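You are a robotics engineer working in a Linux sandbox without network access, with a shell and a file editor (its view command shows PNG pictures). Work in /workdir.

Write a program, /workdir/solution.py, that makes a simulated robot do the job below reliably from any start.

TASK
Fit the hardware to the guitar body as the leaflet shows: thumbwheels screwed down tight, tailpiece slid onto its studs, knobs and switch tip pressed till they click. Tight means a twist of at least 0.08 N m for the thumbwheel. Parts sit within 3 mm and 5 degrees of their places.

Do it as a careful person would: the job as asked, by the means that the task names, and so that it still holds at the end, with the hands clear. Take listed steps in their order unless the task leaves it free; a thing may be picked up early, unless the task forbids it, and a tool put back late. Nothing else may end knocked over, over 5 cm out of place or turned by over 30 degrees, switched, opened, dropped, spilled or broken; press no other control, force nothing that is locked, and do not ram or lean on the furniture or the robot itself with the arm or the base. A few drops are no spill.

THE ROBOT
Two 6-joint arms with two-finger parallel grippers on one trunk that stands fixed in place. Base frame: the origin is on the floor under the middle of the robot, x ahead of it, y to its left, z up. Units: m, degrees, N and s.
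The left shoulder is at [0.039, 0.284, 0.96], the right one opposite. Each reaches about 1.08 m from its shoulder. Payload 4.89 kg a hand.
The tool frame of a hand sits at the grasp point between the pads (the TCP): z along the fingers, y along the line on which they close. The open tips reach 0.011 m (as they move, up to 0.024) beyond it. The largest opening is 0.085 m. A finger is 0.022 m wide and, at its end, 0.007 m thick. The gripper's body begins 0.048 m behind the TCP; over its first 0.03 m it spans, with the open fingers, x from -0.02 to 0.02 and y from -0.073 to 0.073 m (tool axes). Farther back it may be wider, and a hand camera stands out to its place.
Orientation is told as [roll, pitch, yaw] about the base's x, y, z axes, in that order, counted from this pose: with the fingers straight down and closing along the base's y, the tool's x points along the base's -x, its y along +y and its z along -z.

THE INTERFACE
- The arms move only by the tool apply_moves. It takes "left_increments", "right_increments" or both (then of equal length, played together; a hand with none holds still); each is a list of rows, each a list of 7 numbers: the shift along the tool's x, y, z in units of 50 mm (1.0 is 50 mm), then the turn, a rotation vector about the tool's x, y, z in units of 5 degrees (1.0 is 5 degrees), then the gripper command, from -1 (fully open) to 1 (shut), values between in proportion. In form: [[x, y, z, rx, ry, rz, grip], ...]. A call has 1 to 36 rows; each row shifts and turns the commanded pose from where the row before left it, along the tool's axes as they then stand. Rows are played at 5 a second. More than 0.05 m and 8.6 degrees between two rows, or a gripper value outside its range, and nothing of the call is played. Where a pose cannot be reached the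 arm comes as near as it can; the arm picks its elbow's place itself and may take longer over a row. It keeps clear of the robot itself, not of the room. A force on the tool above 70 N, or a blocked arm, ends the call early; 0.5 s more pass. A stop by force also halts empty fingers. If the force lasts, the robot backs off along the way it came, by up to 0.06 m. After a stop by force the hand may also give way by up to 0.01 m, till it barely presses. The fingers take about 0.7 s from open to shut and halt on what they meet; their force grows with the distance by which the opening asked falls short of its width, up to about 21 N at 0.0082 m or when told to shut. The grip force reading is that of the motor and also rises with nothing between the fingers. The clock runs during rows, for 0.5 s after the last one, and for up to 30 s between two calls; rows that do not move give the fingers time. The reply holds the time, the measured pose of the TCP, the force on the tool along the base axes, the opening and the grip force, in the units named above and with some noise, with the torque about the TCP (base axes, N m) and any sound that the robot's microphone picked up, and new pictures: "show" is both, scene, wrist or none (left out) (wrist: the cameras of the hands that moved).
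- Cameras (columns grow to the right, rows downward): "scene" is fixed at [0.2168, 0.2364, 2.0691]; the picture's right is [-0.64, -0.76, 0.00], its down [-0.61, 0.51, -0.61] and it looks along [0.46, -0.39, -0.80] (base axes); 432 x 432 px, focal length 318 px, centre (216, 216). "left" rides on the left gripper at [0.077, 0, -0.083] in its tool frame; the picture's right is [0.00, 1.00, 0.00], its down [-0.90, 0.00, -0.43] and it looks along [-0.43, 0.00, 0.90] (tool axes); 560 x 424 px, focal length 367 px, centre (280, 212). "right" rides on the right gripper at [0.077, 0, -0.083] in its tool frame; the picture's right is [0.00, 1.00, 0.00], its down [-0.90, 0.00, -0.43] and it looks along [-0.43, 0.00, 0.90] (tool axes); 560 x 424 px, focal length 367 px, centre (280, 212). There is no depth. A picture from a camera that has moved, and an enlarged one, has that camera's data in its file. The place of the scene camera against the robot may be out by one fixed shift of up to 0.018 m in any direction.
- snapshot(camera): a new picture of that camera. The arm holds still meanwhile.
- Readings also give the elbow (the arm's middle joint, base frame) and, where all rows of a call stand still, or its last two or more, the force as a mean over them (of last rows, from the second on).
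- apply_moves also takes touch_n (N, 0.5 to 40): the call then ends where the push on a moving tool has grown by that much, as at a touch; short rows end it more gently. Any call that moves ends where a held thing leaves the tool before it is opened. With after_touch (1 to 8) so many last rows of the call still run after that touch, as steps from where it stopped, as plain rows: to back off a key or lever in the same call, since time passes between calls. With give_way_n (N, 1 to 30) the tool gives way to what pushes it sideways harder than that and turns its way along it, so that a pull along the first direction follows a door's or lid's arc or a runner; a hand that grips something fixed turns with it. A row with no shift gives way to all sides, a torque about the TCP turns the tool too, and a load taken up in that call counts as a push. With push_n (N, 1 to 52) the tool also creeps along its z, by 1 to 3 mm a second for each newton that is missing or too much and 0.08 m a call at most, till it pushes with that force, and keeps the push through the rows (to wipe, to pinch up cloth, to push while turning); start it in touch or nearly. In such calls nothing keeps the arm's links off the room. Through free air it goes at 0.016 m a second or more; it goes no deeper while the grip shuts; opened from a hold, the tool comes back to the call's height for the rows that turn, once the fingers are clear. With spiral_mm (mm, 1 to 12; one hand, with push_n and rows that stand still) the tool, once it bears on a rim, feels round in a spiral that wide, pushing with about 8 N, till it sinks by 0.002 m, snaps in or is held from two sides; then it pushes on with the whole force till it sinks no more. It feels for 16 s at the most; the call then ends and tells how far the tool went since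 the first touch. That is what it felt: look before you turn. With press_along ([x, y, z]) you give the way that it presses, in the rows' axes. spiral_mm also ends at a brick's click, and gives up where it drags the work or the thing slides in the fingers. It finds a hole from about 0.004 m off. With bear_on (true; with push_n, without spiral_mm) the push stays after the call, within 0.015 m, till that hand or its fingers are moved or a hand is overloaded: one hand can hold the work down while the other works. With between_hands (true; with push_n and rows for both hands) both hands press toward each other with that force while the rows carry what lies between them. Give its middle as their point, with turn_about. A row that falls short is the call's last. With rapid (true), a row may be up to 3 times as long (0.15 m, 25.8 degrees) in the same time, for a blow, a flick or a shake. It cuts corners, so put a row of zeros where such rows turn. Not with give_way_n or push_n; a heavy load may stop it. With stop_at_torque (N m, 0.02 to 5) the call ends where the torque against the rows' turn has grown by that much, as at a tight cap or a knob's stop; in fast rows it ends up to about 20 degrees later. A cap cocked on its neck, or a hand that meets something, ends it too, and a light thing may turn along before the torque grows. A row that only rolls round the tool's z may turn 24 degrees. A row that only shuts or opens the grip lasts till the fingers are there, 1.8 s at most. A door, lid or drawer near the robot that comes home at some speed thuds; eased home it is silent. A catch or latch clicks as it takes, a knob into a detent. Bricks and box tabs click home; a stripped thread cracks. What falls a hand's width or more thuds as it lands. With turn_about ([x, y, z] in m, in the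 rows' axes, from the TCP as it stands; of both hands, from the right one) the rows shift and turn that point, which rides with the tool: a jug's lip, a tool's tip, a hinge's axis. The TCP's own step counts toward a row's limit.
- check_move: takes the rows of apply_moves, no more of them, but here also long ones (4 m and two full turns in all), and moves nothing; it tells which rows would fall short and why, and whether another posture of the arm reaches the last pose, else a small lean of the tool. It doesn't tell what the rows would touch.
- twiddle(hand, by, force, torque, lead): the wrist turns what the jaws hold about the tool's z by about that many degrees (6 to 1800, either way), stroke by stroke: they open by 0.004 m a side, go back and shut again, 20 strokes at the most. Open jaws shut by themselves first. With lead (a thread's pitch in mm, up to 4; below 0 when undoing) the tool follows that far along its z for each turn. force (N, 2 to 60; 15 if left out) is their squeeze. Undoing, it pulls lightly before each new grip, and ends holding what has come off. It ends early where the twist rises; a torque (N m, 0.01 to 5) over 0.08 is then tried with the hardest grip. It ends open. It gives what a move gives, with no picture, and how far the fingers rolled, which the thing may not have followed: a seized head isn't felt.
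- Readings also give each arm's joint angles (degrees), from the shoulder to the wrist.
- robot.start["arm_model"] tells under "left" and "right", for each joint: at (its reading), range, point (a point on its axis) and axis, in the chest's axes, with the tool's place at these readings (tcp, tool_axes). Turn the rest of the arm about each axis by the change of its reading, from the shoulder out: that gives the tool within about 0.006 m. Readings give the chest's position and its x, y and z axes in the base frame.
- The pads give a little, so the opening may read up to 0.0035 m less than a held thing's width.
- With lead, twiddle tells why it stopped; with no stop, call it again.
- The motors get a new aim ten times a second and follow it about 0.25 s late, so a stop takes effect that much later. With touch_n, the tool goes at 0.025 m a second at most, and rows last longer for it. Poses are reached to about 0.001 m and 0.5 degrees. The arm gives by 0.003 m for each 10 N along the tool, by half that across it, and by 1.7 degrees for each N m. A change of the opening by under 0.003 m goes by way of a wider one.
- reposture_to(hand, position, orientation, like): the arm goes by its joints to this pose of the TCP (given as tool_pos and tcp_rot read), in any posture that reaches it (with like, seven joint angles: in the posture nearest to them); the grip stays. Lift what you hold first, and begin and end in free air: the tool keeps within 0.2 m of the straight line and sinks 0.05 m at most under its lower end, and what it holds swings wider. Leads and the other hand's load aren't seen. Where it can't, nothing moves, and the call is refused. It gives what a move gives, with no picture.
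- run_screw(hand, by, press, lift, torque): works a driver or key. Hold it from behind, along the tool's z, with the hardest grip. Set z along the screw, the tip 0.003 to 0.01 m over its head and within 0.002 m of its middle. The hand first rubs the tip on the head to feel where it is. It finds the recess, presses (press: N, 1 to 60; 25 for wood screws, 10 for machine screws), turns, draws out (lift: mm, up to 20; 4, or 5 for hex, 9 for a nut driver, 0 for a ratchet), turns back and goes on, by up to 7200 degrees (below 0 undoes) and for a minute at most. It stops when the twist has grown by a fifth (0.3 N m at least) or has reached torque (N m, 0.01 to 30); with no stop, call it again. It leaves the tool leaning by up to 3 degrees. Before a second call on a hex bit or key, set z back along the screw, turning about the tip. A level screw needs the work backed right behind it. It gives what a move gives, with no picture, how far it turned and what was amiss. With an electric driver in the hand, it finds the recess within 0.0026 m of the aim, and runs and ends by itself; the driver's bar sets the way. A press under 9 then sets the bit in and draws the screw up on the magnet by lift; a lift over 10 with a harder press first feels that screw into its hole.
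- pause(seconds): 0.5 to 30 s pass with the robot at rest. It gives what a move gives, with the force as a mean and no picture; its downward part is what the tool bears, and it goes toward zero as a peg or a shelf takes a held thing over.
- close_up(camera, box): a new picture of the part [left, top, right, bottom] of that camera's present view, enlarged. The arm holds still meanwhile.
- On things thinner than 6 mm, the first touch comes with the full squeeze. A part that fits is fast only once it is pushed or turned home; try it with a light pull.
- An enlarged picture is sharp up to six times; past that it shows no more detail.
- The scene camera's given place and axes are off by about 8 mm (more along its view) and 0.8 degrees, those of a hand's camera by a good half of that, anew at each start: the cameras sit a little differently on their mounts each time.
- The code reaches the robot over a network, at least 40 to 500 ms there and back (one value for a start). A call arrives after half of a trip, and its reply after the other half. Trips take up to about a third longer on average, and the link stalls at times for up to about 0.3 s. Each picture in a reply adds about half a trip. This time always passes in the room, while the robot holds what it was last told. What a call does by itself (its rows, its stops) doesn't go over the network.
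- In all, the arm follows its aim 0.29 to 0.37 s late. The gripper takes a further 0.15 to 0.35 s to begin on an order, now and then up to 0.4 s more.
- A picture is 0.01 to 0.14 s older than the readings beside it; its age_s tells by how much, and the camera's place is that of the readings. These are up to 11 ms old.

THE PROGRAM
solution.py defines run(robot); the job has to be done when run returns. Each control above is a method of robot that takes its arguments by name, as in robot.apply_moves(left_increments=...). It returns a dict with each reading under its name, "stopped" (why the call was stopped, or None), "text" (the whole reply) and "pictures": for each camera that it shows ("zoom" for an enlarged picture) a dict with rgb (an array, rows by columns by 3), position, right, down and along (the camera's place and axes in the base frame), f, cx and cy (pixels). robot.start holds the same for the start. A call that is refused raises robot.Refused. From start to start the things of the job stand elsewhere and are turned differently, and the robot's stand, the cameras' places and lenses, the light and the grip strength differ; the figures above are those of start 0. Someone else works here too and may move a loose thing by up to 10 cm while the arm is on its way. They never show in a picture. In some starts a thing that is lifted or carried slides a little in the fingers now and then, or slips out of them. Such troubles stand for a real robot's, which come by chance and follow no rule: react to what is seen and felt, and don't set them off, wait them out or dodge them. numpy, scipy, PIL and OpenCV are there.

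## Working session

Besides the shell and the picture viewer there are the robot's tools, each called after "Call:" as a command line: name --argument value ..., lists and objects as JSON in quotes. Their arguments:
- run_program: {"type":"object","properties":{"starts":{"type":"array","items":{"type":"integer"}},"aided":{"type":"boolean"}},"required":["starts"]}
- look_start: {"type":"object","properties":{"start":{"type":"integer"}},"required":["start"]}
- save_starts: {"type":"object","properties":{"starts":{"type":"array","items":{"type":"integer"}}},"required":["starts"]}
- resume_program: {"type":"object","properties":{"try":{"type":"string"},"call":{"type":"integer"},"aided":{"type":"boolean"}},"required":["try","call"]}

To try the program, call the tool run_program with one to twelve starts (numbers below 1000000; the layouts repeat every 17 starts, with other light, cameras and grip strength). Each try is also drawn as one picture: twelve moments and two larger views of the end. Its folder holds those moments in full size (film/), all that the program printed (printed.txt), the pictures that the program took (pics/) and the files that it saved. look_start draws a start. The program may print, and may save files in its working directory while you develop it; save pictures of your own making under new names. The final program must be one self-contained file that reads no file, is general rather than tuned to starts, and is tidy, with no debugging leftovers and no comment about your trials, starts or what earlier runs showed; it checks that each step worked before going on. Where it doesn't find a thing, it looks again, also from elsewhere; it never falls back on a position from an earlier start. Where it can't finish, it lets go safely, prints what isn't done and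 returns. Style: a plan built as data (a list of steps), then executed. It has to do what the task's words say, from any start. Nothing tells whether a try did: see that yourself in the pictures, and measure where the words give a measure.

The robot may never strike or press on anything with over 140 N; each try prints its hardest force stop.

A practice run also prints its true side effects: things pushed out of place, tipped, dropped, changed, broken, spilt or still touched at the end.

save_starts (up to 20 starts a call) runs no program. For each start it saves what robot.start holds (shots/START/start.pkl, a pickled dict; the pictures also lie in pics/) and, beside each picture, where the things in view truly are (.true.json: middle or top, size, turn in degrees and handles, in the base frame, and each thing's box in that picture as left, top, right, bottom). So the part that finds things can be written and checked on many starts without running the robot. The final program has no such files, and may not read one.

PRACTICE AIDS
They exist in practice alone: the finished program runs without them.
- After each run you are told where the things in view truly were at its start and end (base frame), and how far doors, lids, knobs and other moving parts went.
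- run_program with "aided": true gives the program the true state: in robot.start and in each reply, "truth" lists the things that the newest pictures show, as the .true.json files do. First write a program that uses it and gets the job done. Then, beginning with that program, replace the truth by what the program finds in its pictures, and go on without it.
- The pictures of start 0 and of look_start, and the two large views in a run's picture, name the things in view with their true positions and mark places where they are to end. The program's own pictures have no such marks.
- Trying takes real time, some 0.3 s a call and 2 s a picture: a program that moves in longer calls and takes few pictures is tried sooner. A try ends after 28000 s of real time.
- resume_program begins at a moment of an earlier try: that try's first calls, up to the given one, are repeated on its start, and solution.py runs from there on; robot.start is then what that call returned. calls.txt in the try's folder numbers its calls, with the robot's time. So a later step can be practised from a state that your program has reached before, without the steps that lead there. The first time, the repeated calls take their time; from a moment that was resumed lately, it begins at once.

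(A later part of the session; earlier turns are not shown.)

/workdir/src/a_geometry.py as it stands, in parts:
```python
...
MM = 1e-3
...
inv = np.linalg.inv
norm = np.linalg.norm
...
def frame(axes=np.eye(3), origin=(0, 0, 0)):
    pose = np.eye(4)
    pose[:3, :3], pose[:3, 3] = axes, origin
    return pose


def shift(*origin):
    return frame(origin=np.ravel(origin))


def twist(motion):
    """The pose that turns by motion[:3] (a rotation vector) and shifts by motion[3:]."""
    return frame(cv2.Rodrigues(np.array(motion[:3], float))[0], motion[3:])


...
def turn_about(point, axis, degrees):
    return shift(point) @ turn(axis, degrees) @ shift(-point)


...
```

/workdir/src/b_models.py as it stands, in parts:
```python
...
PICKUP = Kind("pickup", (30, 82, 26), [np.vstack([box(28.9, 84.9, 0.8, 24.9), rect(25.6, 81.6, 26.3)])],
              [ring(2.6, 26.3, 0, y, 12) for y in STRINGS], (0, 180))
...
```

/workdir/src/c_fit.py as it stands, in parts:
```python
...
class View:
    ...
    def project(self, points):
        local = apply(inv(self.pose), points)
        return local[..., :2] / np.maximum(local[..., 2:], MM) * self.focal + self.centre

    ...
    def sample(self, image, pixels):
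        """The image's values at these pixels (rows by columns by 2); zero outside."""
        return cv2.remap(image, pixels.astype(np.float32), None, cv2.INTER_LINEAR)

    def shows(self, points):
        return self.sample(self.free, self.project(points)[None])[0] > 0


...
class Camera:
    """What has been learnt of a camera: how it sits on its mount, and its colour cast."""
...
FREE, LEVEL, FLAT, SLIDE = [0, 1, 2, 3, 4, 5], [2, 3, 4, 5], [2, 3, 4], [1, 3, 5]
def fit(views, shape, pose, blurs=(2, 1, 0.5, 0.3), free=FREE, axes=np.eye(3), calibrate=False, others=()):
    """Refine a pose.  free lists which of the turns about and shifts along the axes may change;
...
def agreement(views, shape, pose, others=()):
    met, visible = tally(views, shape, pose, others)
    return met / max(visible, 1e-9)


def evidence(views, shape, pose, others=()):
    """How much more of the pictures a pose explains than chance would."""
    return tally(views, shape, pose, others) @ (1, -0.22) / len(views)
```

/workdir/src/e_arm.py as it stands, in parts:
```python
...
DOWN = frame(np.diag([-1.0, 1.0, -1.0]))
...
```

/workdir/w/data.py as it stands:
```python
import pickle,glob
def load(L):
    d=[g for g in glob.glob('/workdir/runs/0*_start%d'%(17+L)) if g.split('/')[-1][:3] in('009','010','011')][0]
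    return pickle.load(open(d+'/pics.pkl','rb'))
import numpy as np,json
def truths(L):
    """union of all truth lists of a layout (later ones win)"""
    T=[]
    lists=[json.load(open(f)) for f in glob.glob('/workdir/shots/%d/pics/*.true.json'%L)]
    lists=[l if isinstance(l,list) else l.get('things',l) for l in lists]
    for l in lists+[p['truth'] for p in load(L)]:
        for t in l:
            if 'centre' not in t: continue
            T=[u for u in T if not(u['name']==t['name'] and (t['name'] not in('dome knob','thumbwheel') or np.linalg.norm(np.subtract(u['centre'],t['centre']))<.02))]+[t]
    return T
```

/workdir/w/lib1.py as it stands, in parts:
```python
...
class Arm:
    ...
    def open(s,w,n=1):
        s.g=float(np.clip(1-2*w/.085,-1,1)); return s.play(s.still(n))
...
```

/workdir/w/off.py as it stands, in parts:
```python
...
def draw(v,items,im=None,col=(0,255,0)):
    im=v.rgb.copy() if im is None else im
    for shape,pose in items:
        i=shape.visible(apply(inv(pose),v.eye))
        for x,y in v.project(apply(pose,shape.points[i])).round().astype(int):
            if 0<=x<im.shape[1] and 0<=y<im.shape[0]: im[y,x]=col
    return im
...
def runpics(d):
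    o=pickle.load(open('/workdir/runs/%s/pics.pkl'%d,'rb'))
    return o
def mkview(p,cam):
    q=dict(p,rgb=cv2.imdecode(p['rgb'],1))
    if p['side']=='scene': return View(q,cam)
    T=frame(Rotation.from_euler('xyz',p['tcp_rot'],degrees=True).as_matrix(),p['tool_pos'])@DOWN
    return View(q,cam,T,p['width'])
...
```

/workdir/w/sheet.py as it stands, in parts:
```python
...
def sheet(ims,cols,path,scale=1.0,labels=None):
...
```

```bash
cd /workdir && sed -n '514,521p;579,603p;726,729p;744,750p;808,814p' runs/016_start46/spy.txt | cut -c1-290; sed -n 548p runs/016_start46/spy.txt; sed -n 843p runs/016_start46/spy.txt; cut -c1-150 runs/016_start46/calls.txt | sed -n '420,424p'
```

```text
#376 1068.1 line<pick_up<pick_up l n1 [583.6 376.1 794.7] [0.1, -0.2, -96.0] F[0.1, 0.2, -0.5] T[0.05, 0.02, -0.01] w41.0  | 
#377 1069.5 line<pick_up<pick_up l n1 [582.  375.7 780. ] [-0.2, 0.1, -96.4] F[-0.6, 0.3, -0.3] T[0.0, 0.03, 0.0] w41.0 {'touch_n': 4} | 
#378 1070.9 open_to<grip<pick_up l n1 [582.  375.6 780.2] [-0.2, 0.2, -96.4] F[0.8, -1.2, -0.3] T[0.06, -0.03, -0.01] w25.7  | 
#379 1071.9 rest<grip<pick_up l n1 [582.  375.6 780.2] [-0.2, 0.2, -96.4] F[0.3, -1.2, -0.6] T[0.04, -0.04, -0.02] w25.7  | 
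#380 1073.1 line<move<pick_up l n2 [580.7 375.5 805.6] [-0.2, 0.2, -96.4] F[0.2, -0.3, -1.8] T[0.04, -0.02, 0.03] w25.7  | 
#381 1076.8 travel<carry<hand_over l n19 [653.4 119.  853.3] [-28.8, -14.2, -25.2] F[-0.4, -0.7, 0.4] T[-0.02, 0.01, -0.03] w0.0  | stopped in row 15 (left hand): the held thing left the tool; the commanded pose is now the measured one
    >> TROUBLE the left hand did not get there (stopped in row 15 (left hand): the held thing left the tool; the commanded pose is now the measured one)
    >> ===== silver pickup
#425 1210.7 line<pick_up<pick_up r n1 [656.6 174.1 807.9] [2.0, -0.1, 148.4] F[0.0, -0.1, 0.2] T[0.01, 0.0, 0.0] w39.7  | 
#426 1212.1 line<pick_up<pick_up r n1 [655.8 172.4 794.4] [1.5, 0.1, 148.4] F[0.2, -0.4, 0.3] T[0.01, -0.02, -0.02] w39.7 {'touch_n': 4} | 
#427 1213.7 open_to<grip<pick_up r n1 [655.9 172.3 794.6] [1.5, 0.1, 148.4] F[0.3, -1.2, 1.1] T[0.01, -0.02, 0.0] w25.9  | 
#428 1214.7 rest<grip<pick_up r n1 [655.9 172.3 794.6] [1.5, 0.1, 148.4] F[0.6, 0.5, 0.4] T[0.02, -0.02, -0.04] w25.9  | 
#429 1215.9 line<move<pick_up r n2 [656.1 172.2 819.3] [1.5, 0.1, 148.4] F[0.0, 0.3, -1.2] T[0.01, -0.06, 0.0] w25.9  | 
#430 1223.3 travel<carry<hand_over r n31 [685.3 -19.6 873.9] [44.8, 0.4, -0.1] F[-1.1, -0.2, -0.6] T[-0.02, 0.03, 0.0] w25.9  | 
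#431 None sight_load<check_load<carry close_up right pic128
    >>   sight pickup [-3.4 -0.   9.5] [-0.   2.5 -0. ] a0.57
#432 1224.9 line<carry<hand_over r n1 [678.8 -24.8 879.9] [44.4, -1.9, -1.3] F[0.5, -0.1, -1.9] T[0.02, 0.0, 0.0] w25.9  | 
#433 1228.6 travel<hand_over<rearrange l n14 [747.6  71.6 924.3] [-45.9, 10.8, -11.3] F[0.1, -0.9, 0.5] T[0.0, 0.01, 0.03] w43.7  | 
#434 1229.8 line<hand_over<rearrange l n2 [732.3  29.8 886.8] [-46.5, 11.1, -11.1] F[0.4, 0.6, -0.5] T[-0.02, 0.0, 0.02] w43.7  | 
#435 1231.4 line<hand_over<rearrange l n1 [727.8  17.1 872.9] [-46.6, 11.1, -11.1] F[0.5, -0.2, 0.7] T[-0.02, 0.0, 0.0] w43.7 {'touch_n': 4} | 
#436 1232.8 open_to<grip<hand_over l n1 [727.9  15.3 875.6] [-46.8, 11.6, -10.8] F[-0.8, -5.2, 6.7] T[-0.12, 0.34, 0.34] w30.5  | 
#437 1233.8 rest<grip<hand_over l n1 [727.9  15.3 875.6] [-46.8, 11.6, -10.8] F[-1.6, -4.8, 6.9] T[-0.08, 0.39, 0.29] w30.5  | 
#438 1236.6 open_to<open_hand<hand_over r n1 [678.7 -21.  875.8] [44.2, -2.3, -2.1] F[0.1, -0.3, 0.2] T[-0.01, -0.02, 0.02] w33.1  | 
#439 1238.4 line<hand_over<rearrange r n5 [675.9 -80.4 936.9] [44.7, -2.0, -1.7] F[0.0, 1.0, 1.1] T[0.01, 0.01, 0.03] w33.1  | 
#440 1241.9 travel<park<travel r n13 [ 481.2 -499.9 1030.9] [-0.2, 0.3, 0.3] F[-0.4, -0.3, 0.6] T[-0.01, 0.0, 0.0] w33.1  | 
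#441 1247.2 travel<carry<set_down l n18 [666.4  35.1 813. ] [-0.8, 15.6, 90.1] F[0.1, 0.9, -0.1] T[0.03, -0.03, -0.02] w29.9  | 
#442 None sight_load<check_load<carry close_up left pic129
    >>   sight pickup [ 4.1 -0.   3.2] [ 0.  -0.7  0. ] a0.51
#443 1248.8 line<carry<set_down l n1 [665.   37.3 817.7] [-0.5, 17.0, 90.7] F[0.3, 0.4, -0.1] T[0.01, -0.01, -0.02] w29.9  | 
#444 1250.9 line<descend<set_down l n1 [665.3  36.7 793.2] [-0.5, 16.9, 90.7] F[0.0, 0.2, 0.8] T[0.04, 0.02, 0.01] w29.9 {'touch_n': 3} | stopped in row 1 (left hand): the force on the tool changed by as much as was asked; the commanded pose now lies on the row's line, as far along as the 
    >>   descend [ 0.8 -0.3  0.5]
#445 1253.6 open_to<open_hand<release l n1 [665.1  36.5 792.1] [-0.5, 16.9, 90.7] F[0.0, 0.0, -0.3] T[0.01, 0.02, 0.01] w37.3  | 
#446 1254.8 line<move<release l n2 [664.9  36.8 827.1] [-0.5, 16.9, 90.7] F[-0.1, -0.6, -0.4] T[0.02, 0.03, -0.02] w37.3  | 
#526 1430.1 line<pick_up<pick_up r n1 [594.8 -75.5 781.8] [0.1, -16.2, -28.8] F[0.1, 0.5, -0.1] T[0.03, 0.05, 0.0] w25.7  | 
#527 1431.6 line<pick_up<pick_up r n1 [596.1 -73.  773.7] [-0.3, -16.0, -29.2] F[0.4, -0.6, 0.6] T[0.0, 0.0, 0.0] w25.7 {'touch_n': 4} | stopped in row 1 (right hand): the force on the tool changed by as much as was asked; the commanded pose now lies on the row's line, as far along as the 
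#528 1432.7 line<pick_up<pick_up r n1 [595.7 -73.4 806.2] [0.2, -16.2, -28.8] F[0.1, -0.5, 0.1] T[0.0, 0.0, 0.01] w25.7  | 
    >> TROUBLE the fingers met something at the switch tip
#537 1449.9 line<pick_up<pick_up r n1 [595.6 -75.  783.5] [-0.2, -16.2, -28.9] F[0.3, -0.3, 0.5] T[-0.02, 0.0, 0.01] w26.5  | 
#538 1451.3 line<pick_up<pick_up r n1 [594.5 -73.1 769.6] [0.4, -15.9, -28.6] F[-0.3, 0.1, -0.6] T[-0.01, 0.02, 0.01] w26.5 {'touch_n': 4} | 
#539 1452.9 open_to<grip<pick_up r n1 [594.5 -73.2 768.8] [0.5, -16.0, -28.6] F[-0.2, -0.5, -0.5] T[-0.01, 0.01, 0.01] w11.5  | 
#540 1454.0 rest<grip<pick_up r n1 [594.5 -73.2 768.8] [0.5, -16.0, -28.6] F[0.3, 0.0, 0.5] T[0.04, 0.01, 0.0] w11.5  | 
#541 1455.2 line<move<pick_up r n2 [594.8 -74.1 793.1] [0.5, -15.9, -28.6] F[0.1, 0.1, 0.0] T[-0.01, 0.04, -0.02] w11.5  | 
#542 1458.5 travel<carry<lower_into r n12 [919.7 -59.7 860.4] [0.4, -16.1, -15.0] F[-0.5, 0.3, -0.1] T[0.02, -0.04, -0.02] w11.5  | 
#543 None sight_load<check_load<carry close_up right pic157
#581 1534.6 line<pick_up<pick_up r n1 [ 906.7 -190.9  798.4] [0.3, -8.1, -88.8] F[-0.3, 0.0, 0.5] T[0.0, 0.0, 0.01] w34.9  | 
#582 1536.0 line<pick_up<pick_up r n1 [ 907.  -189.6  783.9] [0.0, -7.7, -89.3] F[0.2, 0.5, 0.6] T[-0.01, 0.01, 0.03] w34.9 {'touch_n': 4} | 
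#583 1537.6 open_to<grip<pick_up r n1 [ 907.5 -189.8  783.6] [-0.3, -7.9, -89.2] F[0.5, 0.3, 0.4] T[0.0, 0.02, -0.03] w20.5  | 
#584 1538.7 rest<grip<pick_up r n1 [ 907.5 -189.9  783.6] [-0.3, -7.9, -89.2] F[-0.1, 0.7, 0.2] T[0.02, -0.01, -0.01] w20.5  | 
#585 1539.9 line<move<pick_up r n2 [ 906.5 -190.6  808.9] [-0.3, -7.9, -89.2] F[1.1, 0.1, -2.1] T[0.03, 0.0, -0.01] w20.5  | 
#586 1542.0 travel<carry<lower_into r n13 [842.7 -43.5 858.3] [-0.2, -5.9, -56.2] F[-1.1, 0.6, 0.3] T[-0.09, -0.09, 0.01] w0.3  | stopped in row 7 (right hand): the held thing left the tool; the commanded pose is now the measured one
    >> TROUBLE the right hand did not get there (stopped in row 7 (right hand): the held thing left the tool; the commanded pose is now the measured one)
    >> sites [[[-456.0, -142.0], [-356.0, -68.0], [-182.0, -208.0], [-114.0, 2.0], [-138.0, 28.0], [120.0, 62.0], [-162.0, 0.0], [-544.0, 28.0], [-526.0, 34.0], [170.0, 68.0]], [[202.0, 70.0], [-302.0, 162.0], [84.0, -236.0], [164.0, -240.0], [-160.0, 46.0], [-18.0, 52.0], [-194.0, -98.0], [-128.0, -104.0], [-108.0, 42.0], [-230.0, -136.0], [-498.0, -138.0], [-582.0, 22.0], [24.0, 48.0], [-248.0, 134.0], [-414.0, -148.0], [-330.0, -30.0], [-352.0, -108.0], [-416.0, -126.0], [-382.0, -102.0], [-458.0, 92.0], [-492.0, -164.0]]]
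    >> sites [[[-290.0, 152.0], [-160.0, 4.0], [-260.0, 154.0], [-110.0, 4.0], [-640.0, 120.0], [-622.0, 50.0], [-640.0, 94.0], [-224.0, -136.0], [-528.0, 158.0], [-524.0, 40.0]], [[-654.0, 162.0], [164.0, 74.0], [-160.0, 42.0], [-290.0, 156.0], [-190.0, -100.0], [-128.0, -108.0], [-110.0, 44.0], [-520.0, 162.0], [-654.0, 62.0], [-218.0, -140.0], [-10.0, 50.0], [-58.0, 40.0], [-158.0, -54.0]]]
420 1170.9 s apply_moves
421 1171.2 s close_up
422 1202.8 s apply_moves
423 1209.3 s apply_moves
424 1209.5 s close_up
```

View /workdir/runs/016_start46/film.png

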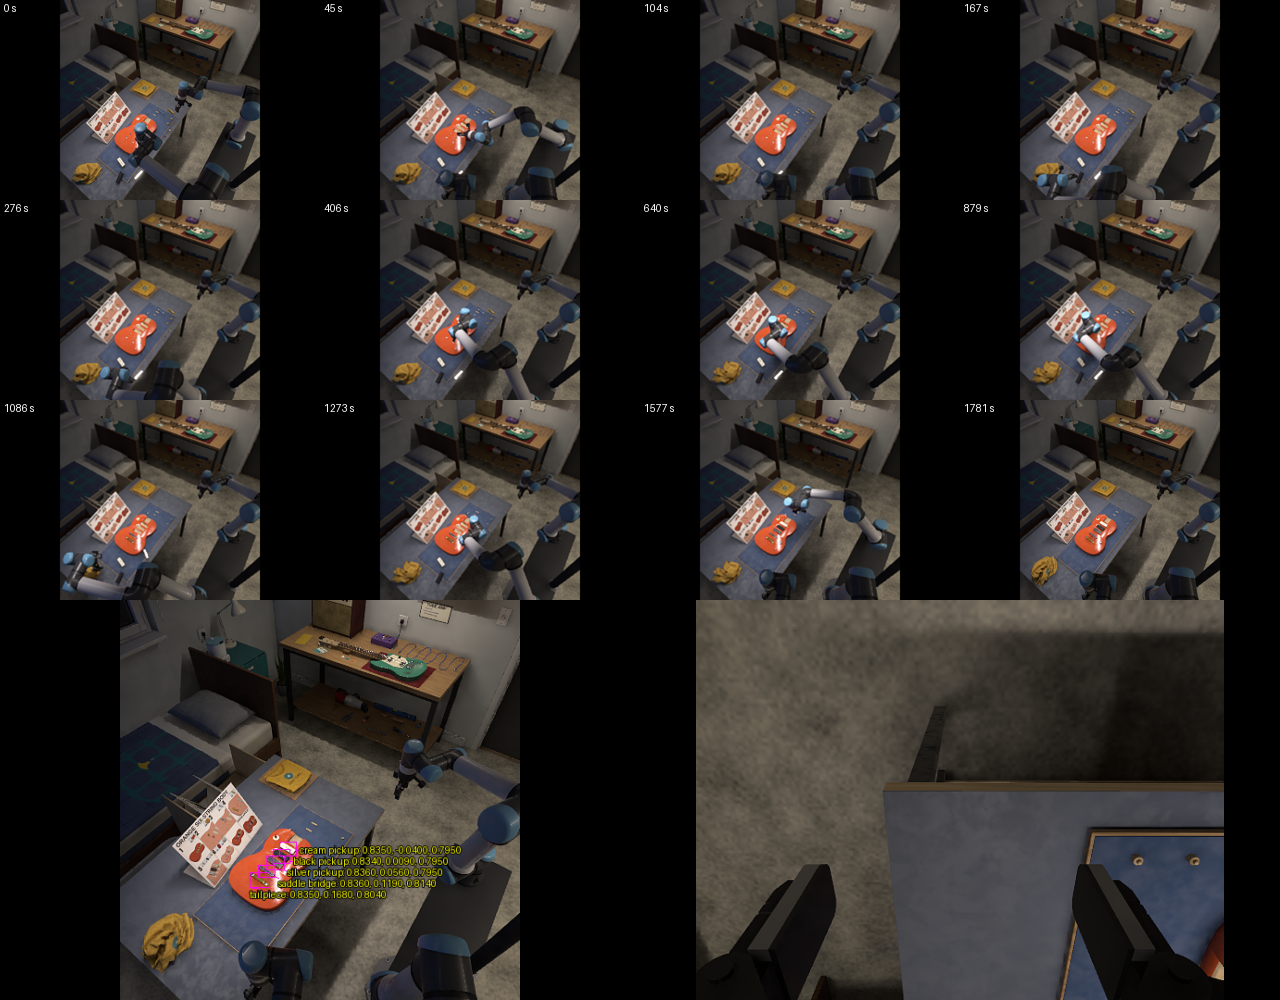

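```bash
cd /workdir && for s in 35 41; do n=$(grep -n "SLIPTEST grip" runs/016_start$s/spy.txt | cut -d: -f1); sed -n "$((n-14)),$((n+13))p" runs/016_start$s/spy.txt | grep -v SLIPT | sed 's/<screw_down//g; s/<advance//g; s/; the commanded.*//' | cut -c1-230; done; grep -h -o "heard.*" runs/016_*/spy.txt | cut -c1-60 | sort | uniq -c
```

```text
#268 757.0 screw_down l n15 [918.4  16.  824.3] [0.5, -32.4, 35.8] F[0.4, -0.2, 0.1] T[0.02, -0.03, 0.01] w31.4  | 
#269 761.4 screw_down l n16 [920.4  22.2 823.2] [-0.3, -32.1, -83.8] F[-7.0, -3.4, -0.6] T[-0.07, 0.13, 0.04] w20.6 {'stop_at_torque': 0.13} | 
#270 763.2 open_to l n1 [920.3  22.1 823.2] [-0.2, -32.2, -83.8] F[0.2, -0.3, 0.3] T[-0.04, 0.0, 0.0] w31.2  | 
#271 767.1 screw_down l n15 [919.   15.2 825.2] [-0.1, -32.5, 36.0] F[-0.3, 0.9, -0.8] T[-0.01, 0.0, -0.01] w31.2  | 
#272 769.4 screw_down l n16 [917.7  18.7 824.9] [-0.1, -32.1, 9.5] F[3.3, -2.0, 0.0] T[0.01, -0.02, 0.02] w20.8 {'stop_at_torque': 0.13} | stopped in row 7 (left hand): the torque grew by the amount asked
#273 771.4 open_to l n1 [916.9  18.1 824.9] [-0.3, -32.2, 10.1] F[-0.2, 0.0, -0.6] T[0.01, 0.03, 0.02] w31.7  | 
#274 773.0 screw_down l n4 [917.2  15.1 824.3] [-0.1, -31.7, 36.1] F[-0.4, -0.2, -0.7] T[0.0, -0.03, -0.01] w31.7  | 
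#275 774.9 screw_down l n14 [916.7  16.3 824.2] [0.2, -31.8, 34.8] F[0.5, 0.8, 0.6] T[0.05, 0.04, -0.08] w20.7 {'stop_at_torque': 0.13} | stopped in row 4 (left hand): the torque grew by the amount asked
#276 776.5 open_to l n1 [916.7  16.2 824.1] [0.2, -31.8, 35.4] F[0.0, 0.4, 0.3] T[-0.03, 0.02, -0.01] w30.6  | 
#277 777.7 line<move l n2 [916.6  16.3 860.3] [0.1, -31.8, 35.4] F[-0.4, 0.3, -0.1] T[-0.01, 0.0, -0.02] w30.6  | 
#278 779.0 line l n1 [917.2  13.7 837.6] [0.1, -31.9, 35.9] F[-0.5, -0.9, 0.6] T[-0.02, 0.0, 0.0] w30.6  | 
#279 780.3 line l n1 [916.7  14.2 823.6] [0.1, -31.9, 35.9] F[-0.3, -0.8, 0.1] T[-0.02, 0.01, 0.03] w30.6 {'touch_n': 4} | 
#280 781.6 open_to l n1 [915.8  15.5 823.3] [0.4, -31.9, 35.9] F[-3.6, 3.2, 1.1] T[0.07, 0.04, 0.05] w20.8  | 
#281 782.8 rest l n2 [915.8  15.5 823.3] [0.4, -31.9, 35.9] F[-3.0, 2.9, 0.5] T[0.06, 0.01, 0.06] w20.8  | 
#282 783.8 line l n1 [915.6  15.7 823.3] [0.1, -32.3, 33.6] F[-2.6, 1.9, -1.0] T[0.0, 0.03, 0.24] w20.8  | 
#283 784.8 line l n1 [916.3  16.2 823.5] [0.4, -31.5, 30.5] F[-5.3, 3.9, 0.9] T[0.07, 0.1, 0.2] w20.8  | 
#284 785.8 line l n1 [916.4  16.5 823.4] [0.4, -32.0, 27.8] F[-5.3, 5.4, 0.3] T[0.1, 0.11, 0.21] w20.8  | 
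#285 786.8 line l n1 [916.2  16.9 823.4] [0.3, -31.9, 25.1] F[-5.5, 5.4, -0.7] T[0.15, 0.07, 0.16] w20.8  | 
#286 787.7 line l n1 [915.8  16.9 823.4] [0.2, -32.3, 22.8] F[-4.9, 9.2, -2.0] T[0.16, 0.07, 0.12] w20.8  | 
#287 788.7 line l n1 [916.9  14.8 823.5] [-0.2, -31.8, 19.8] F[-2.5, 7.4, -4.6] T[0.09, 0.06, 0.06] w20.8  | 
#288 790.5 open_to l n1 [916.9  14.9 823.5] [-0.2, -31.9, 19.7] F[-0.4, 0.1, -0.4] T[-0.03, -0.01, 0.01] w31.6  | 
#275 860.4 screw_down l n23 [873.5 115.6 824.9] [0.1, 0.7, 147.7] F[0.4, -0.3, 0.6] T[0.05, -0.03, 0.04] w30.6  | 
#276 866.5 screw_down l n24 [871.1 119.3 824.5] [-0.1, 0.2, -35.5] F[-7.0, 3.9, 2.3] T[0.09, 0.18, 0.07] w20.4 {'stop_at_torque': 0.13} | 
#277 868.5 open_to l n1 [871.1 119.3 824.5] [-0.1, 0.2, -35.5] F[-0.7, 0.4, -0.8] T[0.04, 0.0, 0.01] w30.9  | 
#278 874.1 screw_down l n23 [873.9 116.6 822.7] [-0.2, 0.2, 147.4] F[-0.6, 0.0, 0.4] T[-0.01, 0.0, -0.02] w30.9  | 
#279 876.1 screw_down l n24 [873.6 117.1 823. ] [0.1, 0.2, 139.3] F[0.8, 1.3, 0.1] T[0.01, -0.02, -0.11] w20.2 {'stop_at_torque': 0.13} | stopped in row 4 (left hand): the torque grew by the amount asked
#280 878.0 open_to l n1 [873.6 117.1 823. ] [0.1, 0.2, 139.7] F[0.1, -0.3, 0.0] T[-0.01, 0.04, 0.0] w30.4  | 
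#281 879.3 screw_down l n1 [872.9 118.1 823.9] [0.1, 0.2, 147.9] F[-0.8, 0.2, -1.0] T[0.0, 0.02, -0.03] w30.6  | 
#282 882.6 screw_down l n13 [871.9 118.7 824.3] [-0.3, -0.1, 138.1] F[0.6, 1.2, 1.0] T[0.01, -0.03, -0.09] w20.3 {'stop_at_torque': 0.13} | stopped in row 7 (left hand): the torque grew by the amount asked
#283 884.2 open_to l n1 [871.9 118.6 824.4] [-0.3, -0.1, 138.2] F[0.4, 0.8, 0.3] T[0.0, 0.04, 0.01] w30.5  | 
#284 885.6 line<move l n2 [872.3 118.7 859.2] [-0.3, -0.1, 138.2] F[0.1, -0.6, -0.3] T[-0.02, 0.02, 0.01] w30.5  | 
#285 887.4 line l n2 [872.6 118.1 838. ] [0.1, 0.1, 148.0] F[0.8, 0.5, 0.3] T[-0.02, -0.01, -0.03] w30.5  | 
#286 888.9 line l n1 [872.9 117.1 823.4] [0.0, 0.0, 147.9] F[0.8, -0.3, -0.1] T[0.0, -0.01, 0.01] w30.5 {'touch_n': 4} | 
#287 890.8 open_to l n1 [873.1 117.8 823.3] [-0.1, 0.0, 147.9] F[0.8, 1.6, -0.8] T[0.06, -0.03, -0.02] w20.8  | 
#288 892.1 rest l n2 [873.1 117.8 823.3] [-0.1, 0.0, 147.9] F[1.5, 2.0, 0.6] T[0.05, -0.01, 0.0] w20.8  | 
#289 893.3 line l n1 [872.7 117.9 823.3] [-0.2, 0.1, 145.5] F[2.7, 2.2, 0.1] T[0.06, -0.02, 0.04] w20.8  | 
#290 894.5 line l n1 [873.1 117.8 823.2] [0.1, -0.3, 142.4] F[0.3, 2.0, 0.8] T[0.1, -0.01, 0.06] w20.5  | 
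#291 895.6 line l n1 [873.  117.6 823.2] [-0.3, -0.1, 139.9] F[0.7, 0.4, 0.3] T[-0.01, 0.04, 0.12] w20.5  | 
#292 896.8 line l n1 [872.8 118.  823.3] [0.2, 0.2, 137.4] F[0.5, 1.6, -2.4] T[0.03, -0.02, 0.16] w20.5  | 
#293 898.0 line l n1 [872.7 118.  823.3] [0.1, 0.2, 134.6] F[3.4, 0.8, -3.1] T[0.02, -0.02, 0.12] w20.5  | 
#294 899.2 line l n1 [872.7 117.9 823.3] [-0.1, -0.3, 132.0] F[2.9, 0.3, -3.2] T[-0.02, -0.05, 0.15] w20.5  | 
#295 901.2 open_to l n1 [872.7 117.9 823.4] [-0.1, -0.2, 131.9] F[-0.6, -0.1, -0.6] T[-0.03, 0.02, -0.01] w30.6  | 
      2 heard: snap
      1 heard: snap / stopped in row 1 (left hand): the force on the
      1 heard: snap / stopped in row 1 (right hand): the force on th
      3 heard: snap / stopped in row 3 (left hand): it sank and bear
     10 heard: snap / stopped in row 3 (right hand): it sank and bea
```

```bash
cd /workdir && awk '/===== silver/{f=1} /===== black/{f=0} f' runs/016_start36/spy.txt | grep -v -E "look<|state|best" | sed 's/; the commanded.*//' | cut -c1-215 | head -60; echo; awk '/===== bridge/{f=1} /===== tail/{f=0} f' runs/016_start45/spy.txt | grep -E ">>" | grep -v -E "state|best" | cut -c1-200; grep -h "  sight" runs/016_*/spy.txt | awk '{gsub(/\[/," ");gsub(/\]/," "); print}' | python -c "
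import sys,re
for l in sys.stdin:
    v=[float(x) for x in re.findall(r'-?\d+\.\d*',l)]
    if max(abs(v[0]),abs(v[2]))>2 or abs(v[4])>3 or v[6]<.45: print(l.strip())"
```

```text
    >> ===== silver pickup
    >> PICK pickup left [-275.1 -232.9  -34.2] r[ 24.7 -22.6  70.7] tilt31 cost 0.9 cant 0 lean 31 open 7 tip [ 0.  -0.9  6.9]
#371 1054.4 travel<pick_up<pick_up l n36 [621.1 293.  816.3] [30.8, -0.5, -110.1] F[-0.4, 0.2, 0.5] T[0.02, -0.01, 0.01] w44.2  | 
#372 1055.5 travel<pick_up<pick_up l n1 [621.1 292.9 816.3] [30.7, -0.5, -110.0] F[0.4, -0.2, -0.6] T[0.02, -0.06, 0.01] w44.2  | 
#373 None pick_up<pick_up<advance close_up left pic94
    >>   agreement pick_up 0.06 [-270.  -230.4  -34.2] r[ 23.9 -23.2  67.5] tilt31
    >> TROUBLE the pickup has moved
    >> ===== silver pickup
    >> MAKE_OUT [-275. -233.  -34.] ('pickup', '[-280.6 -252.3  -41.5] r[ 60.3 -74.6  60.3] tilt90', 'bright 0.06 sd 0.52 warm 0.44')
    >> REVIEW pickup [-280.6 -252.3  -41.5] r[ 60.3 -74.6  60.3] tilt90 fast False
    >> PICK pickup right [-280.6 -252.3  -41.5] r[ 60.3 -74.6  60.3] tilt90 cost 1.7 cant 0 lean 0 open 7 tip [  5. -20.   0.]
#386 1091.7 travel<park<travel l n26 [ 479.2  499.6 1030.7] [0.0, -0.1, -0.1] F[-0.1, -0.3, 0.0] T[-0.01, 0.02, -0.01] w85.1  | 
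#387 1097.1 travel<pick_up<pick_up r n22 [626.9 268.  813.9] [0.2, -0.1, 77.8] F[-0.3, 0.5, -0.8] T[0.0, 0.0, 0.01] w40.2  | 
#388 None pick_up<pick_up<hand_over close_up right pic101
    >>   agreement pick_up 0.62 [-280.9 -251.8  -41.5] r[ 60.5 -74.5  60.5] tilt90
#389 1098.8 line<pick_up<pick_up r n1 [630.1 269.1 794.6] [-0.1, 0.3, 77.7] F[-0.3, 0.1, -0.3] T[-0.04, 0.02, 0.0] w40.2  | 
#390 1100.3 line<pick_up<pick_up r n1 [629.2 271.6 778.2] [0.2, -0.1, 77.7] F[0.0, -0.8, 0.6] T[0.01, -0.01, -0.03] w40.2 {'touch_n': 4} | 
#391 1101.8 open_to<grip<pick_up r n1 [629.2 271.6 778.4] [0.2, -0.1, 77.7] F[0.7, -0.3, 0.5] T[-0.02, 0.01, 0.01] w26.2  | 
#392 1102.9 rest<grip<pick_up r n1 [629.2 271.6 778.4] [0.2, -0.1, 77.7] F[0.2, 0.3, -0.2] T[-0.05, 0.01, -0.05] w26.2  | 
#393 1104.3 line<move<pick_up r n2 [630.1 270.7 803.9] [0.2, -0.1, 77.7] F[-0.8, -0.9, -1.5] T[0.01, -0.01, -0.02] w26.2  | 
#394 1108.0 travel<carry<hand_over r n14 [735.8 -15.6 873.6] [45.1, -0.4, 0.0] F[-1.5, 0.7, -1.1] T[-0.05, 0.03, -0.03] w26.2  | 
#395 None sight_load<check_load<carry close_up right pic102
    >>   sight pickup [-3.2  0.   7.7] [ 0.   1.7 -0. ] a0.53
#396 1109.8 line<carry<hand_over r n1 [732.6 -22.  877.8] [45.2, -0.9, -1.6] F[-0.8, 0.3, -1.2] T[-0.03, 0.01, -0.02] w26.2  | 
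#397 1113.8 travel<hand_over<rearrange l n15 [803.1  72.1 924.2] [-46.2, 11.9, -11.7] F[1.4, 0.3, -0.5] T[0.0, 0.03, 0.0] w44.2  | 
#398 1115.1 line<hand_over<rearrange l n2 [786.3  31.1 888.7] [-46.0, 11.4, -11.7] F[-0.8, 0.2, 0.9] T[-0.03, 0.02, 0.01] w44.2  | 
#399 1116.8 line<hand_over<rearrange l n1 [782.6  23.9 881.5] [-46.0, 11.3, -11.6] F[1.4, -1.4, -0.7] T[-0.02, -0.03, -0.02] w44.2 {'touch_n': 4} | stopped in row 1 (left hand): the force on the tool changed by as m
#400 1118.2 line<hand_over<rearrange l n2 [800.5  69.5 926.9] [-46.3, 11.7, -11.7] F[0.3, 0.5, 0.1] T[-0.02, 0.0, 0.01] w44.2  | 
    >> TROUBLE the left hand did not get to the pickup
#401 1122.3 travel<park<travel l n15 [ 481.8  502.1 1030.2] [-0.3, 0.0, -0.1] F[0.4, -0.3, -0.2] T[-0.02, 0.03, 0.02] w44.2  | 
#402 1126.2 travel<put_back<let_go r n15 [714.8 -12.9 833.6] [0.1, -1.6, 89.8] F[0.1, 0.5, -1.4] T[-0.03, -0.01, 0.0] w26.2  | 
#403 1129.1 line<descend<put_back r n2 [714.5 -13.3 793.1] [0.3, -2.0, 89.8] F[-0.5, -0.2, 1.0] T[-0.07, -0.05, -0.01] w26.2 {'touch_n': 3} | stopped in row 2 (right hand): the force on the tool changed by as much a
    >>   descend [-0.4  0.7 -2.2]
#404 1130.6 open_to<open_hand<release r n1 [714.1 -13.4 792.1] [0.3, -2.0, 89.8] F[-0.1, 0.1, 0.3] T[0.0, 0.0, -0.03] w33.3  | 
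#405 1131.9 line<move<release r n2 [714.7 -14.4 828.3] [0.3, -2.0, 89.8] F[0.5, 1.8, 0.1] T[0.02, -0.01, 0.03] w33.3  | 
    >> ===== silver pickup
#406 1136.4 travel<park<travel r n17 [ 478.2 -500.7 1030.9] [0.1, -0.2, 0.0] F[-0.3, 0.3, -0.1] T[0.0, 0.02, -0.02] w33.3  | 
    >> REVIEW pickup [   3.4 -170.5  -27.5] r[ 69.2 -69.3  69.2] tilt90 fast False
    >> PICK pickup right [   3.4 -170.5  -27.5] r[ 69.2 -69.3  69.2] tilt90 cost 1.7 cant 0 lean 0 open 7 tip [  5. -20.   0.]
#413 1159.4 travel<park<travel l n32 [ 479.7  499.9 1030.4] [-0.2, 0.0, 0.1] F[0.5, 0.3, 0.5] T[-0.03, -0.03, -0.02] w85.2  | 
#414 1163.8 travel<pick_up<pick_up r n17 [716.4 -13.4 826.3] [0.0, 0.2, 89.6] F[-1.0, 0.4, -0.5] T[-0.01, 0.0, 0.01] w40.4  | 
#415 None pick_up<pick_up<hand_over close_up right pic106
    >>   agreement pick_up 0.66 [   2.4 -170.   -27.5] r[ 69.1 -69.4  69.1] tilt90
#416 1165.4 line<pick_up<pick_up r n1 [714.3 -16.7 807.9] [0.0, 0.1, 89.5] F[-0.1, 0.3, -0.1] T[0.0, 0.02, -0.03] w40.4  | 
#417 1166.9 line<pick_up<pick_up r n1 [713.8 -14.9 795.5] [0.2, -0.3, 90.0] F[0.4, 0.6, 0.0] T[0.05, 0.02, 0.01] w40.4 {'touch_n': 4} | 
#418 1168.4 open_to<grip<pick_up r n1 [713.9 -14.8 794.4] [0.2, -0.3, 90.0] F[0.7, 0.6, 0.0] T[-0.02, -0.01, -0.02] w26.1  | 
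#419 1169.5 rest<grip<pick_up r n1 [713.9 -14.8 794.4] [0.2, -0.3, 90.0] F[0.6, -0.1, -0.2] T[-0.02, -0.03, 0.02] w26.1  | 
#420 1170.8 line<move<pick_up r n2 [712.3 -15.2 819.9] [0.2, -0.3, 90.0] F[0.0, -0.3, -0.3] T[-0.03, 0.02, 0.01] w26.1  | 
#421 1174.8 travel<carry<hand_over r n15 [734.6 -18.2 873.7] [45.1, -0.2, 0.1] F[-0.5, -0.4, -1.3] T[-0.01, 0.03, 0.01] w26.1  | 
#422 None sight_load<check_load<carry close_up right pic107
    >>   sight pickup [-3.9 -0.   7.2] [-0.   1.5 -0. ] a0.53
#423 1176.5 line<carry<hand_over r n1 [730.2 -22.7 878.5] [45.1, -1.9, -1.0] F[-0.1, -0.4, -0.2] T[-0.05, 0.0, 0.01] w26.1  | 
#424 1180.5 travel<hand_over<rearrange l n15 [798.6  73.9 923.3] [-45.9, 10.8, -11.4] F[-0.4, 0.4, 0.5] T[-0.01, 0.01, 0.0] w44.5  | 
#425 1181.8 line<hand_over<rearrange l n2 [785.8  32.6 888.1] [-46.2, 11.2, -11.4] F[-0.4, 0.4, 0.0] T[0.04, 0.03, 0.0] w44.5  | 
#426 1183.6 line<hand_over<rearrange l n1 [781.9  22.6 880. ] [-46.3, 10.9, -11.4] F[0.3, -0.4, 0.3] T[0.0, -0.01, -0.02] w44.5 {'touch_n': 4} | stopped in row 1 (left hand): the force on the tool changed by as much
#427 1184.9 line<hand_over<rearrange l n2 [801.6  74.5 926.7] [-46.3, 10.7, -11.2] F[0.1, -0.2, 0.4] T[0.01, -0.02, 0.01] w44.5  | 
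    >> TROUBLE the left hand did not get to the pickup
#428 1189.0 travel<park<travel l n15 [ 479.8  499.3 1031.3] [0.2, 0.1, -0.1] F[-0.5, 0.3, -0.1] T[0.02, 0.0, -0.01] w44.5  | 
#429 1193.0 travel<put_back<let_go r n15 [714.8 -16.3 836.6] [0.3, -1.8, 90.2] F[0.0, 0.0, -2.0] T[-0.02, -0.02, 0.03] w26.1  | 
#430 1195.8 line<descend<put_back r n2 [715.1 -15.2 795. ] [0.3, -1.7, 90.1] F[-0.1, 0.5, -0.4] T[-0.04, 0.01, -0.04] w26.1 {'touch_n': 3} | stopped in row 2 (right hand): the force on the tool changed by as much as

    >> ===== bridge
    >> PICK bridge right [220.1  21.5 -33.6] r[-22.   22.1  87. ] tilt28 cost 5.5 cant -24 lean 29 open 6 tip [0.  7.  1.9]
    >>   agreement pick_up 0.20 [218.7  21.1 -33.6] r[-21.4  22.4  84.8] tilt28
    >> TROUBLE the bridge has moved
    >> ===== bridge
    >> MAKE_OUT [220.  22. -34.] ('bridge', '[220.1  20.5 -37. ] r[-0.   0.  89.7] tilt0', 'bright 0.21 sd 0.49 warm 0.30')
    >> REVIEW bridge [220.1  20.5 -37. ] r[-0.   0.  89.7] tilt0 fast False
    >> PICK bridge right [220.1  20.5 -37. ] r[-0.   0.  89.7] tilt0 cost 1.7 cant 0 lean 8 open 7 tip [ 0.  13.1  0.4]
    >>   agreement pick_up 0.55 [220.3  20.5 -37. ] r[-0.   0.  89.8] tilt0
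    >>   sight bridge [ 0.7  0.  -1.8] [ 0.   0.9 -0. ] a0.57
    >>   descend [-0.8  1.   0.1]
    >> ===== bridge
    >> REVIEW bridge [-111.    -0.5   15.8] r[   0.    -0.  -179.9] tilt0 fast False
>>   sight bridge   1.6 -0.  -2.3   0.  0.2 0.   a0.49
>>   sight bridge   1.7  0.  -2.2   0.  0.5 0.   a0.49
>>   sight pickup  -3.2  0.   7.7    0.   1.7 -0.   a0.53
>>   sight pickup  -3.9 -0.   7.2   -0.   1.5 -0.   a0.53
>>   sight pickup  -3.5  0.   6.7   -0.   1.5  0.   a0.53
>>   sight pickup  3.5 0.  3.6   -0.  -0.9  0.   a0.60
>>   sight pickup  -2.1 -0.   1.1   -0.  -0.8 -0.   a0.67
>>   sight switch tip  -1.3  0.  -3.8   -0. -0.  0.  a0.74
>>   sight tailpiece  2.7 0.  0.6    0.   0.7 -0.   a0.65
>>   sight pickup  -3.4 -0.   9.5   -0.   2.5 -0.   a0.57
>>   sight pickup   4.1 -0.   3.2    0.  -0.7  0.   a0.51
```

```bash
cd /workdir/w && cat sheet.py && ls ../runs/016_start36/film && cat > q1.py <<'E'
from off import *
import json
d='016_start36'; o=runpics(d); S=pickle.load(open('/workdir/runs/%s/state.pkl'%d,'rb'))
cams={s:Camera(m,True,t) for s,(m,t) in zip(('left','right'),S[-1]['cams'])}
v=mkview(o[107],cams['right'])
st=[s for s in S if s['call']<422][-1]; g=st['guitar']
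part=g@shift(np.array([3.4,-170.5,-27.5])*MM)@twist([*np.radians([69.2,-69.3,69.2]),0,0,0])
tool=frame(Rotation.from_euler('xyz',[0,0.1,89.9],degrees=True).as_matrix(),np.array([713.9,-14.8,794.4])*MM)@DOWN
place=inv(tool)@part; place[1,3]=0
p0=v.tool@place; p1=fit([v],PICKUP.shape,p0,(2,1,.5,.3),SLIDE,v.tool[:3,:3]); p2=v.tool@shift(-3.9*MM,0,7.2*MM)@turn_about(place[:3,3],Y,1.5)@place
for p in(p0,p1,p2): print(((inv(v.tool)@p-place)[:3,3]*1e3).round(1),evidence([v],PICKUP.shape,p),agreement([v],PICKUP.shape,p))
ims=[v.rgb,draw(v,[(PICKUP.shape,p0)]),draw(v,[(PICKUP.shape,p2)])]
fs=sorted(glob.glob('/workdir/runs/%s/film/*'%d)); fr=[cv2.imread(f)[...,::-1] for f in fs]; print(fr[0].shape)
row=np.hstack(ims); cv2.imwrite('q1.png',row[...,::-1])
E
python q1.py
```

```text
import cv2,numpy as np,pickle,sys
def sheet(ims,cols,path,scale=1.0,labels=None):
    ims=[np.ascontiguousarray(i[:,:,::-1]) for i in ims]
    h=max(i.shape[0] for i in ims); w=max(i.shape[1] for i in ims)
    ims=[cv2.copyMakeBorder(i,0,h-i.shape[0],0,w-i.shape[1],0) for i in ims]
    if scale!=1: ims=[cv2.resize(i,None,fx=scale,fy=scale,interpolation=cv2.INTER_AREA) for i in ims]
    if labels:
        for i,l in zip(ims,labels): cv2.putText(i,str(l),(4,18),0,0.55,(0,255,255),1)
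    while len(ims)%cols: ims.append(np.zeros_like(ims[0]))
    cv2.imwrite(path,np.vstack([np.hstack(ims[i:i+cols]) for i in range(0,len(ims),cols)]))
def ortho(pic,o,ex,ey,ru,rv,s,grid=10,C=None):
    """plane o+u*ex+v*ey, u,v ranges in mm, s px/mm"""
    u=np.arange(ru[0],ru[1],1/s); v=np.arange(rv[0],rv[1],1/s)
    P=np.array(o)+(u[None,:,None]*np.array(ex)+v[:,None,None]*np.array(ey))*1e-3
    if C is None: C=(np.array([pic['right'],pic['down'],pic['along']]).T,pic['position'])
    d=(P-C[1])@C[0]
    m=(d[...,:2]/d[...,2:]*pic['f']+[pic['cx']-.5,pic['cy']-.5]).astype(np.float32)
    im=cv2.remap(pic['rgb'],m,None,cv2.INTER_CUBIC)
    if grid:
        for a in range(int(np.ceil(ru[0]/grid))*grid,ru[1],grid):
            x=int((a-ru[0])*s); im[:8,x]=(0,255,0); cv2.putText(im,str(a),(x-8,20),0,0.33,(0,255,0),1)
            for b in range(int(np.ceil(rv[0]/grid))*grid,rv[1],grid):
                y=int((b-rv[0])*s); im[y,max(0,x-1):x+2]=(0,255,0); im[max(0,y-1):y+2,x]=(0,255,0)
        for b in range(int(np.ceil(rv[0]/grid))*grid,rv[1],grid):
            y=int((b-rv[0])*s); im[y,:8]=(0,255,0); cv2.putText(im,str(b),(10,y+4),0,0.33,(0,255,0),1)
    return im
00_0s.png
01_36s.png
02_98s.png
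03_146s.png
04_236s.png
05_387s.png
06_540s.png
07_831s.png
08_973s.png
09_1141s.png
10_1408s.png
11_1585s.png
[0. 0. 0.] 14.581560630303395 0.44662482445340973
[-3.9 -0.   7.6] 23.553185317267346 0.5196928694580555
[-3.9  0.   7.2] 23.465721795456503 0.5195137033660128
(400, 640, 3)
```

View /workdir/w/q1.png

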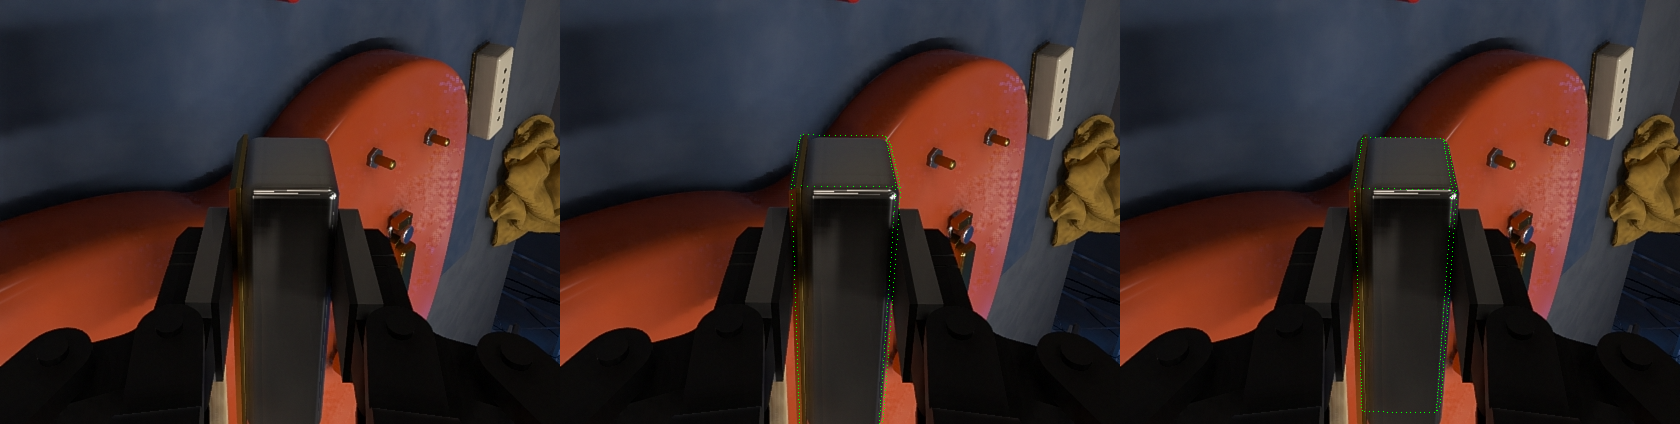

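```bash
cd /workdir/w && cat > q2.py <<'E'
from off import *
for d,c in(('016_start36',np.array([.65,.284,.762])),('016_start45',np.array([.906,-.312,.763]))):
    o=runpics(d); S=pickle.load(open('/workdir/runs/%s/state.pkl'%d,'rb'))
    cams={s:Camera(m,True,t) for s,(m,t) in zip(('left','right'),S[-1]['cams'])}
    ims=[];lab=[]
    for i,p in enumerate(o):
        if p['side']=='scene' or p['call']>(385 if '36' in d else 420): continue
        v=mkview(p,cams[p['side']])
        if v.shows(c[None])[0]:
            s=v.focal/norm(v.eye-c)*.13/200; u=np.dstack(np.meshgrid(np.arange(-100,100),np.arange(-100,100)))*s+v.project(c)
            ims.append(v.sample(v.rgb,u)); lab.append('%d #%d'%(i,p['call']))
    print(lab); k=np.unique(np.r_[np.linspace(0,len(ims)-1,5).astype(int),np.arange(len(ims)-9,len(ims)).clip(0)])
    sheet([ims[j] for j in k],7,'q2_%s.png'%d[-2:],labels=[lab[j] for j in k])
a,b=cv2.imread('q2_36.png'),cv2.imread('q2_45.png'); cv2.imwrite('q2.png',np.vstack([a,b]))
E
python q2.py
```

```text
['7 #18', '16 #37', '18 #41', '19 #43', '21 #48', '36 #79', '37 #81', '38 #83', '94 #373', '95 #375', '96 #377', '97 #379', '98 #381', '99 #383', '100 #385']
['2 #8', '5 #14', '22 #50', '23 #52', '24 #54', '25 #56', '30 #68', '31 #70', '32 #72', '45 #100']
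```

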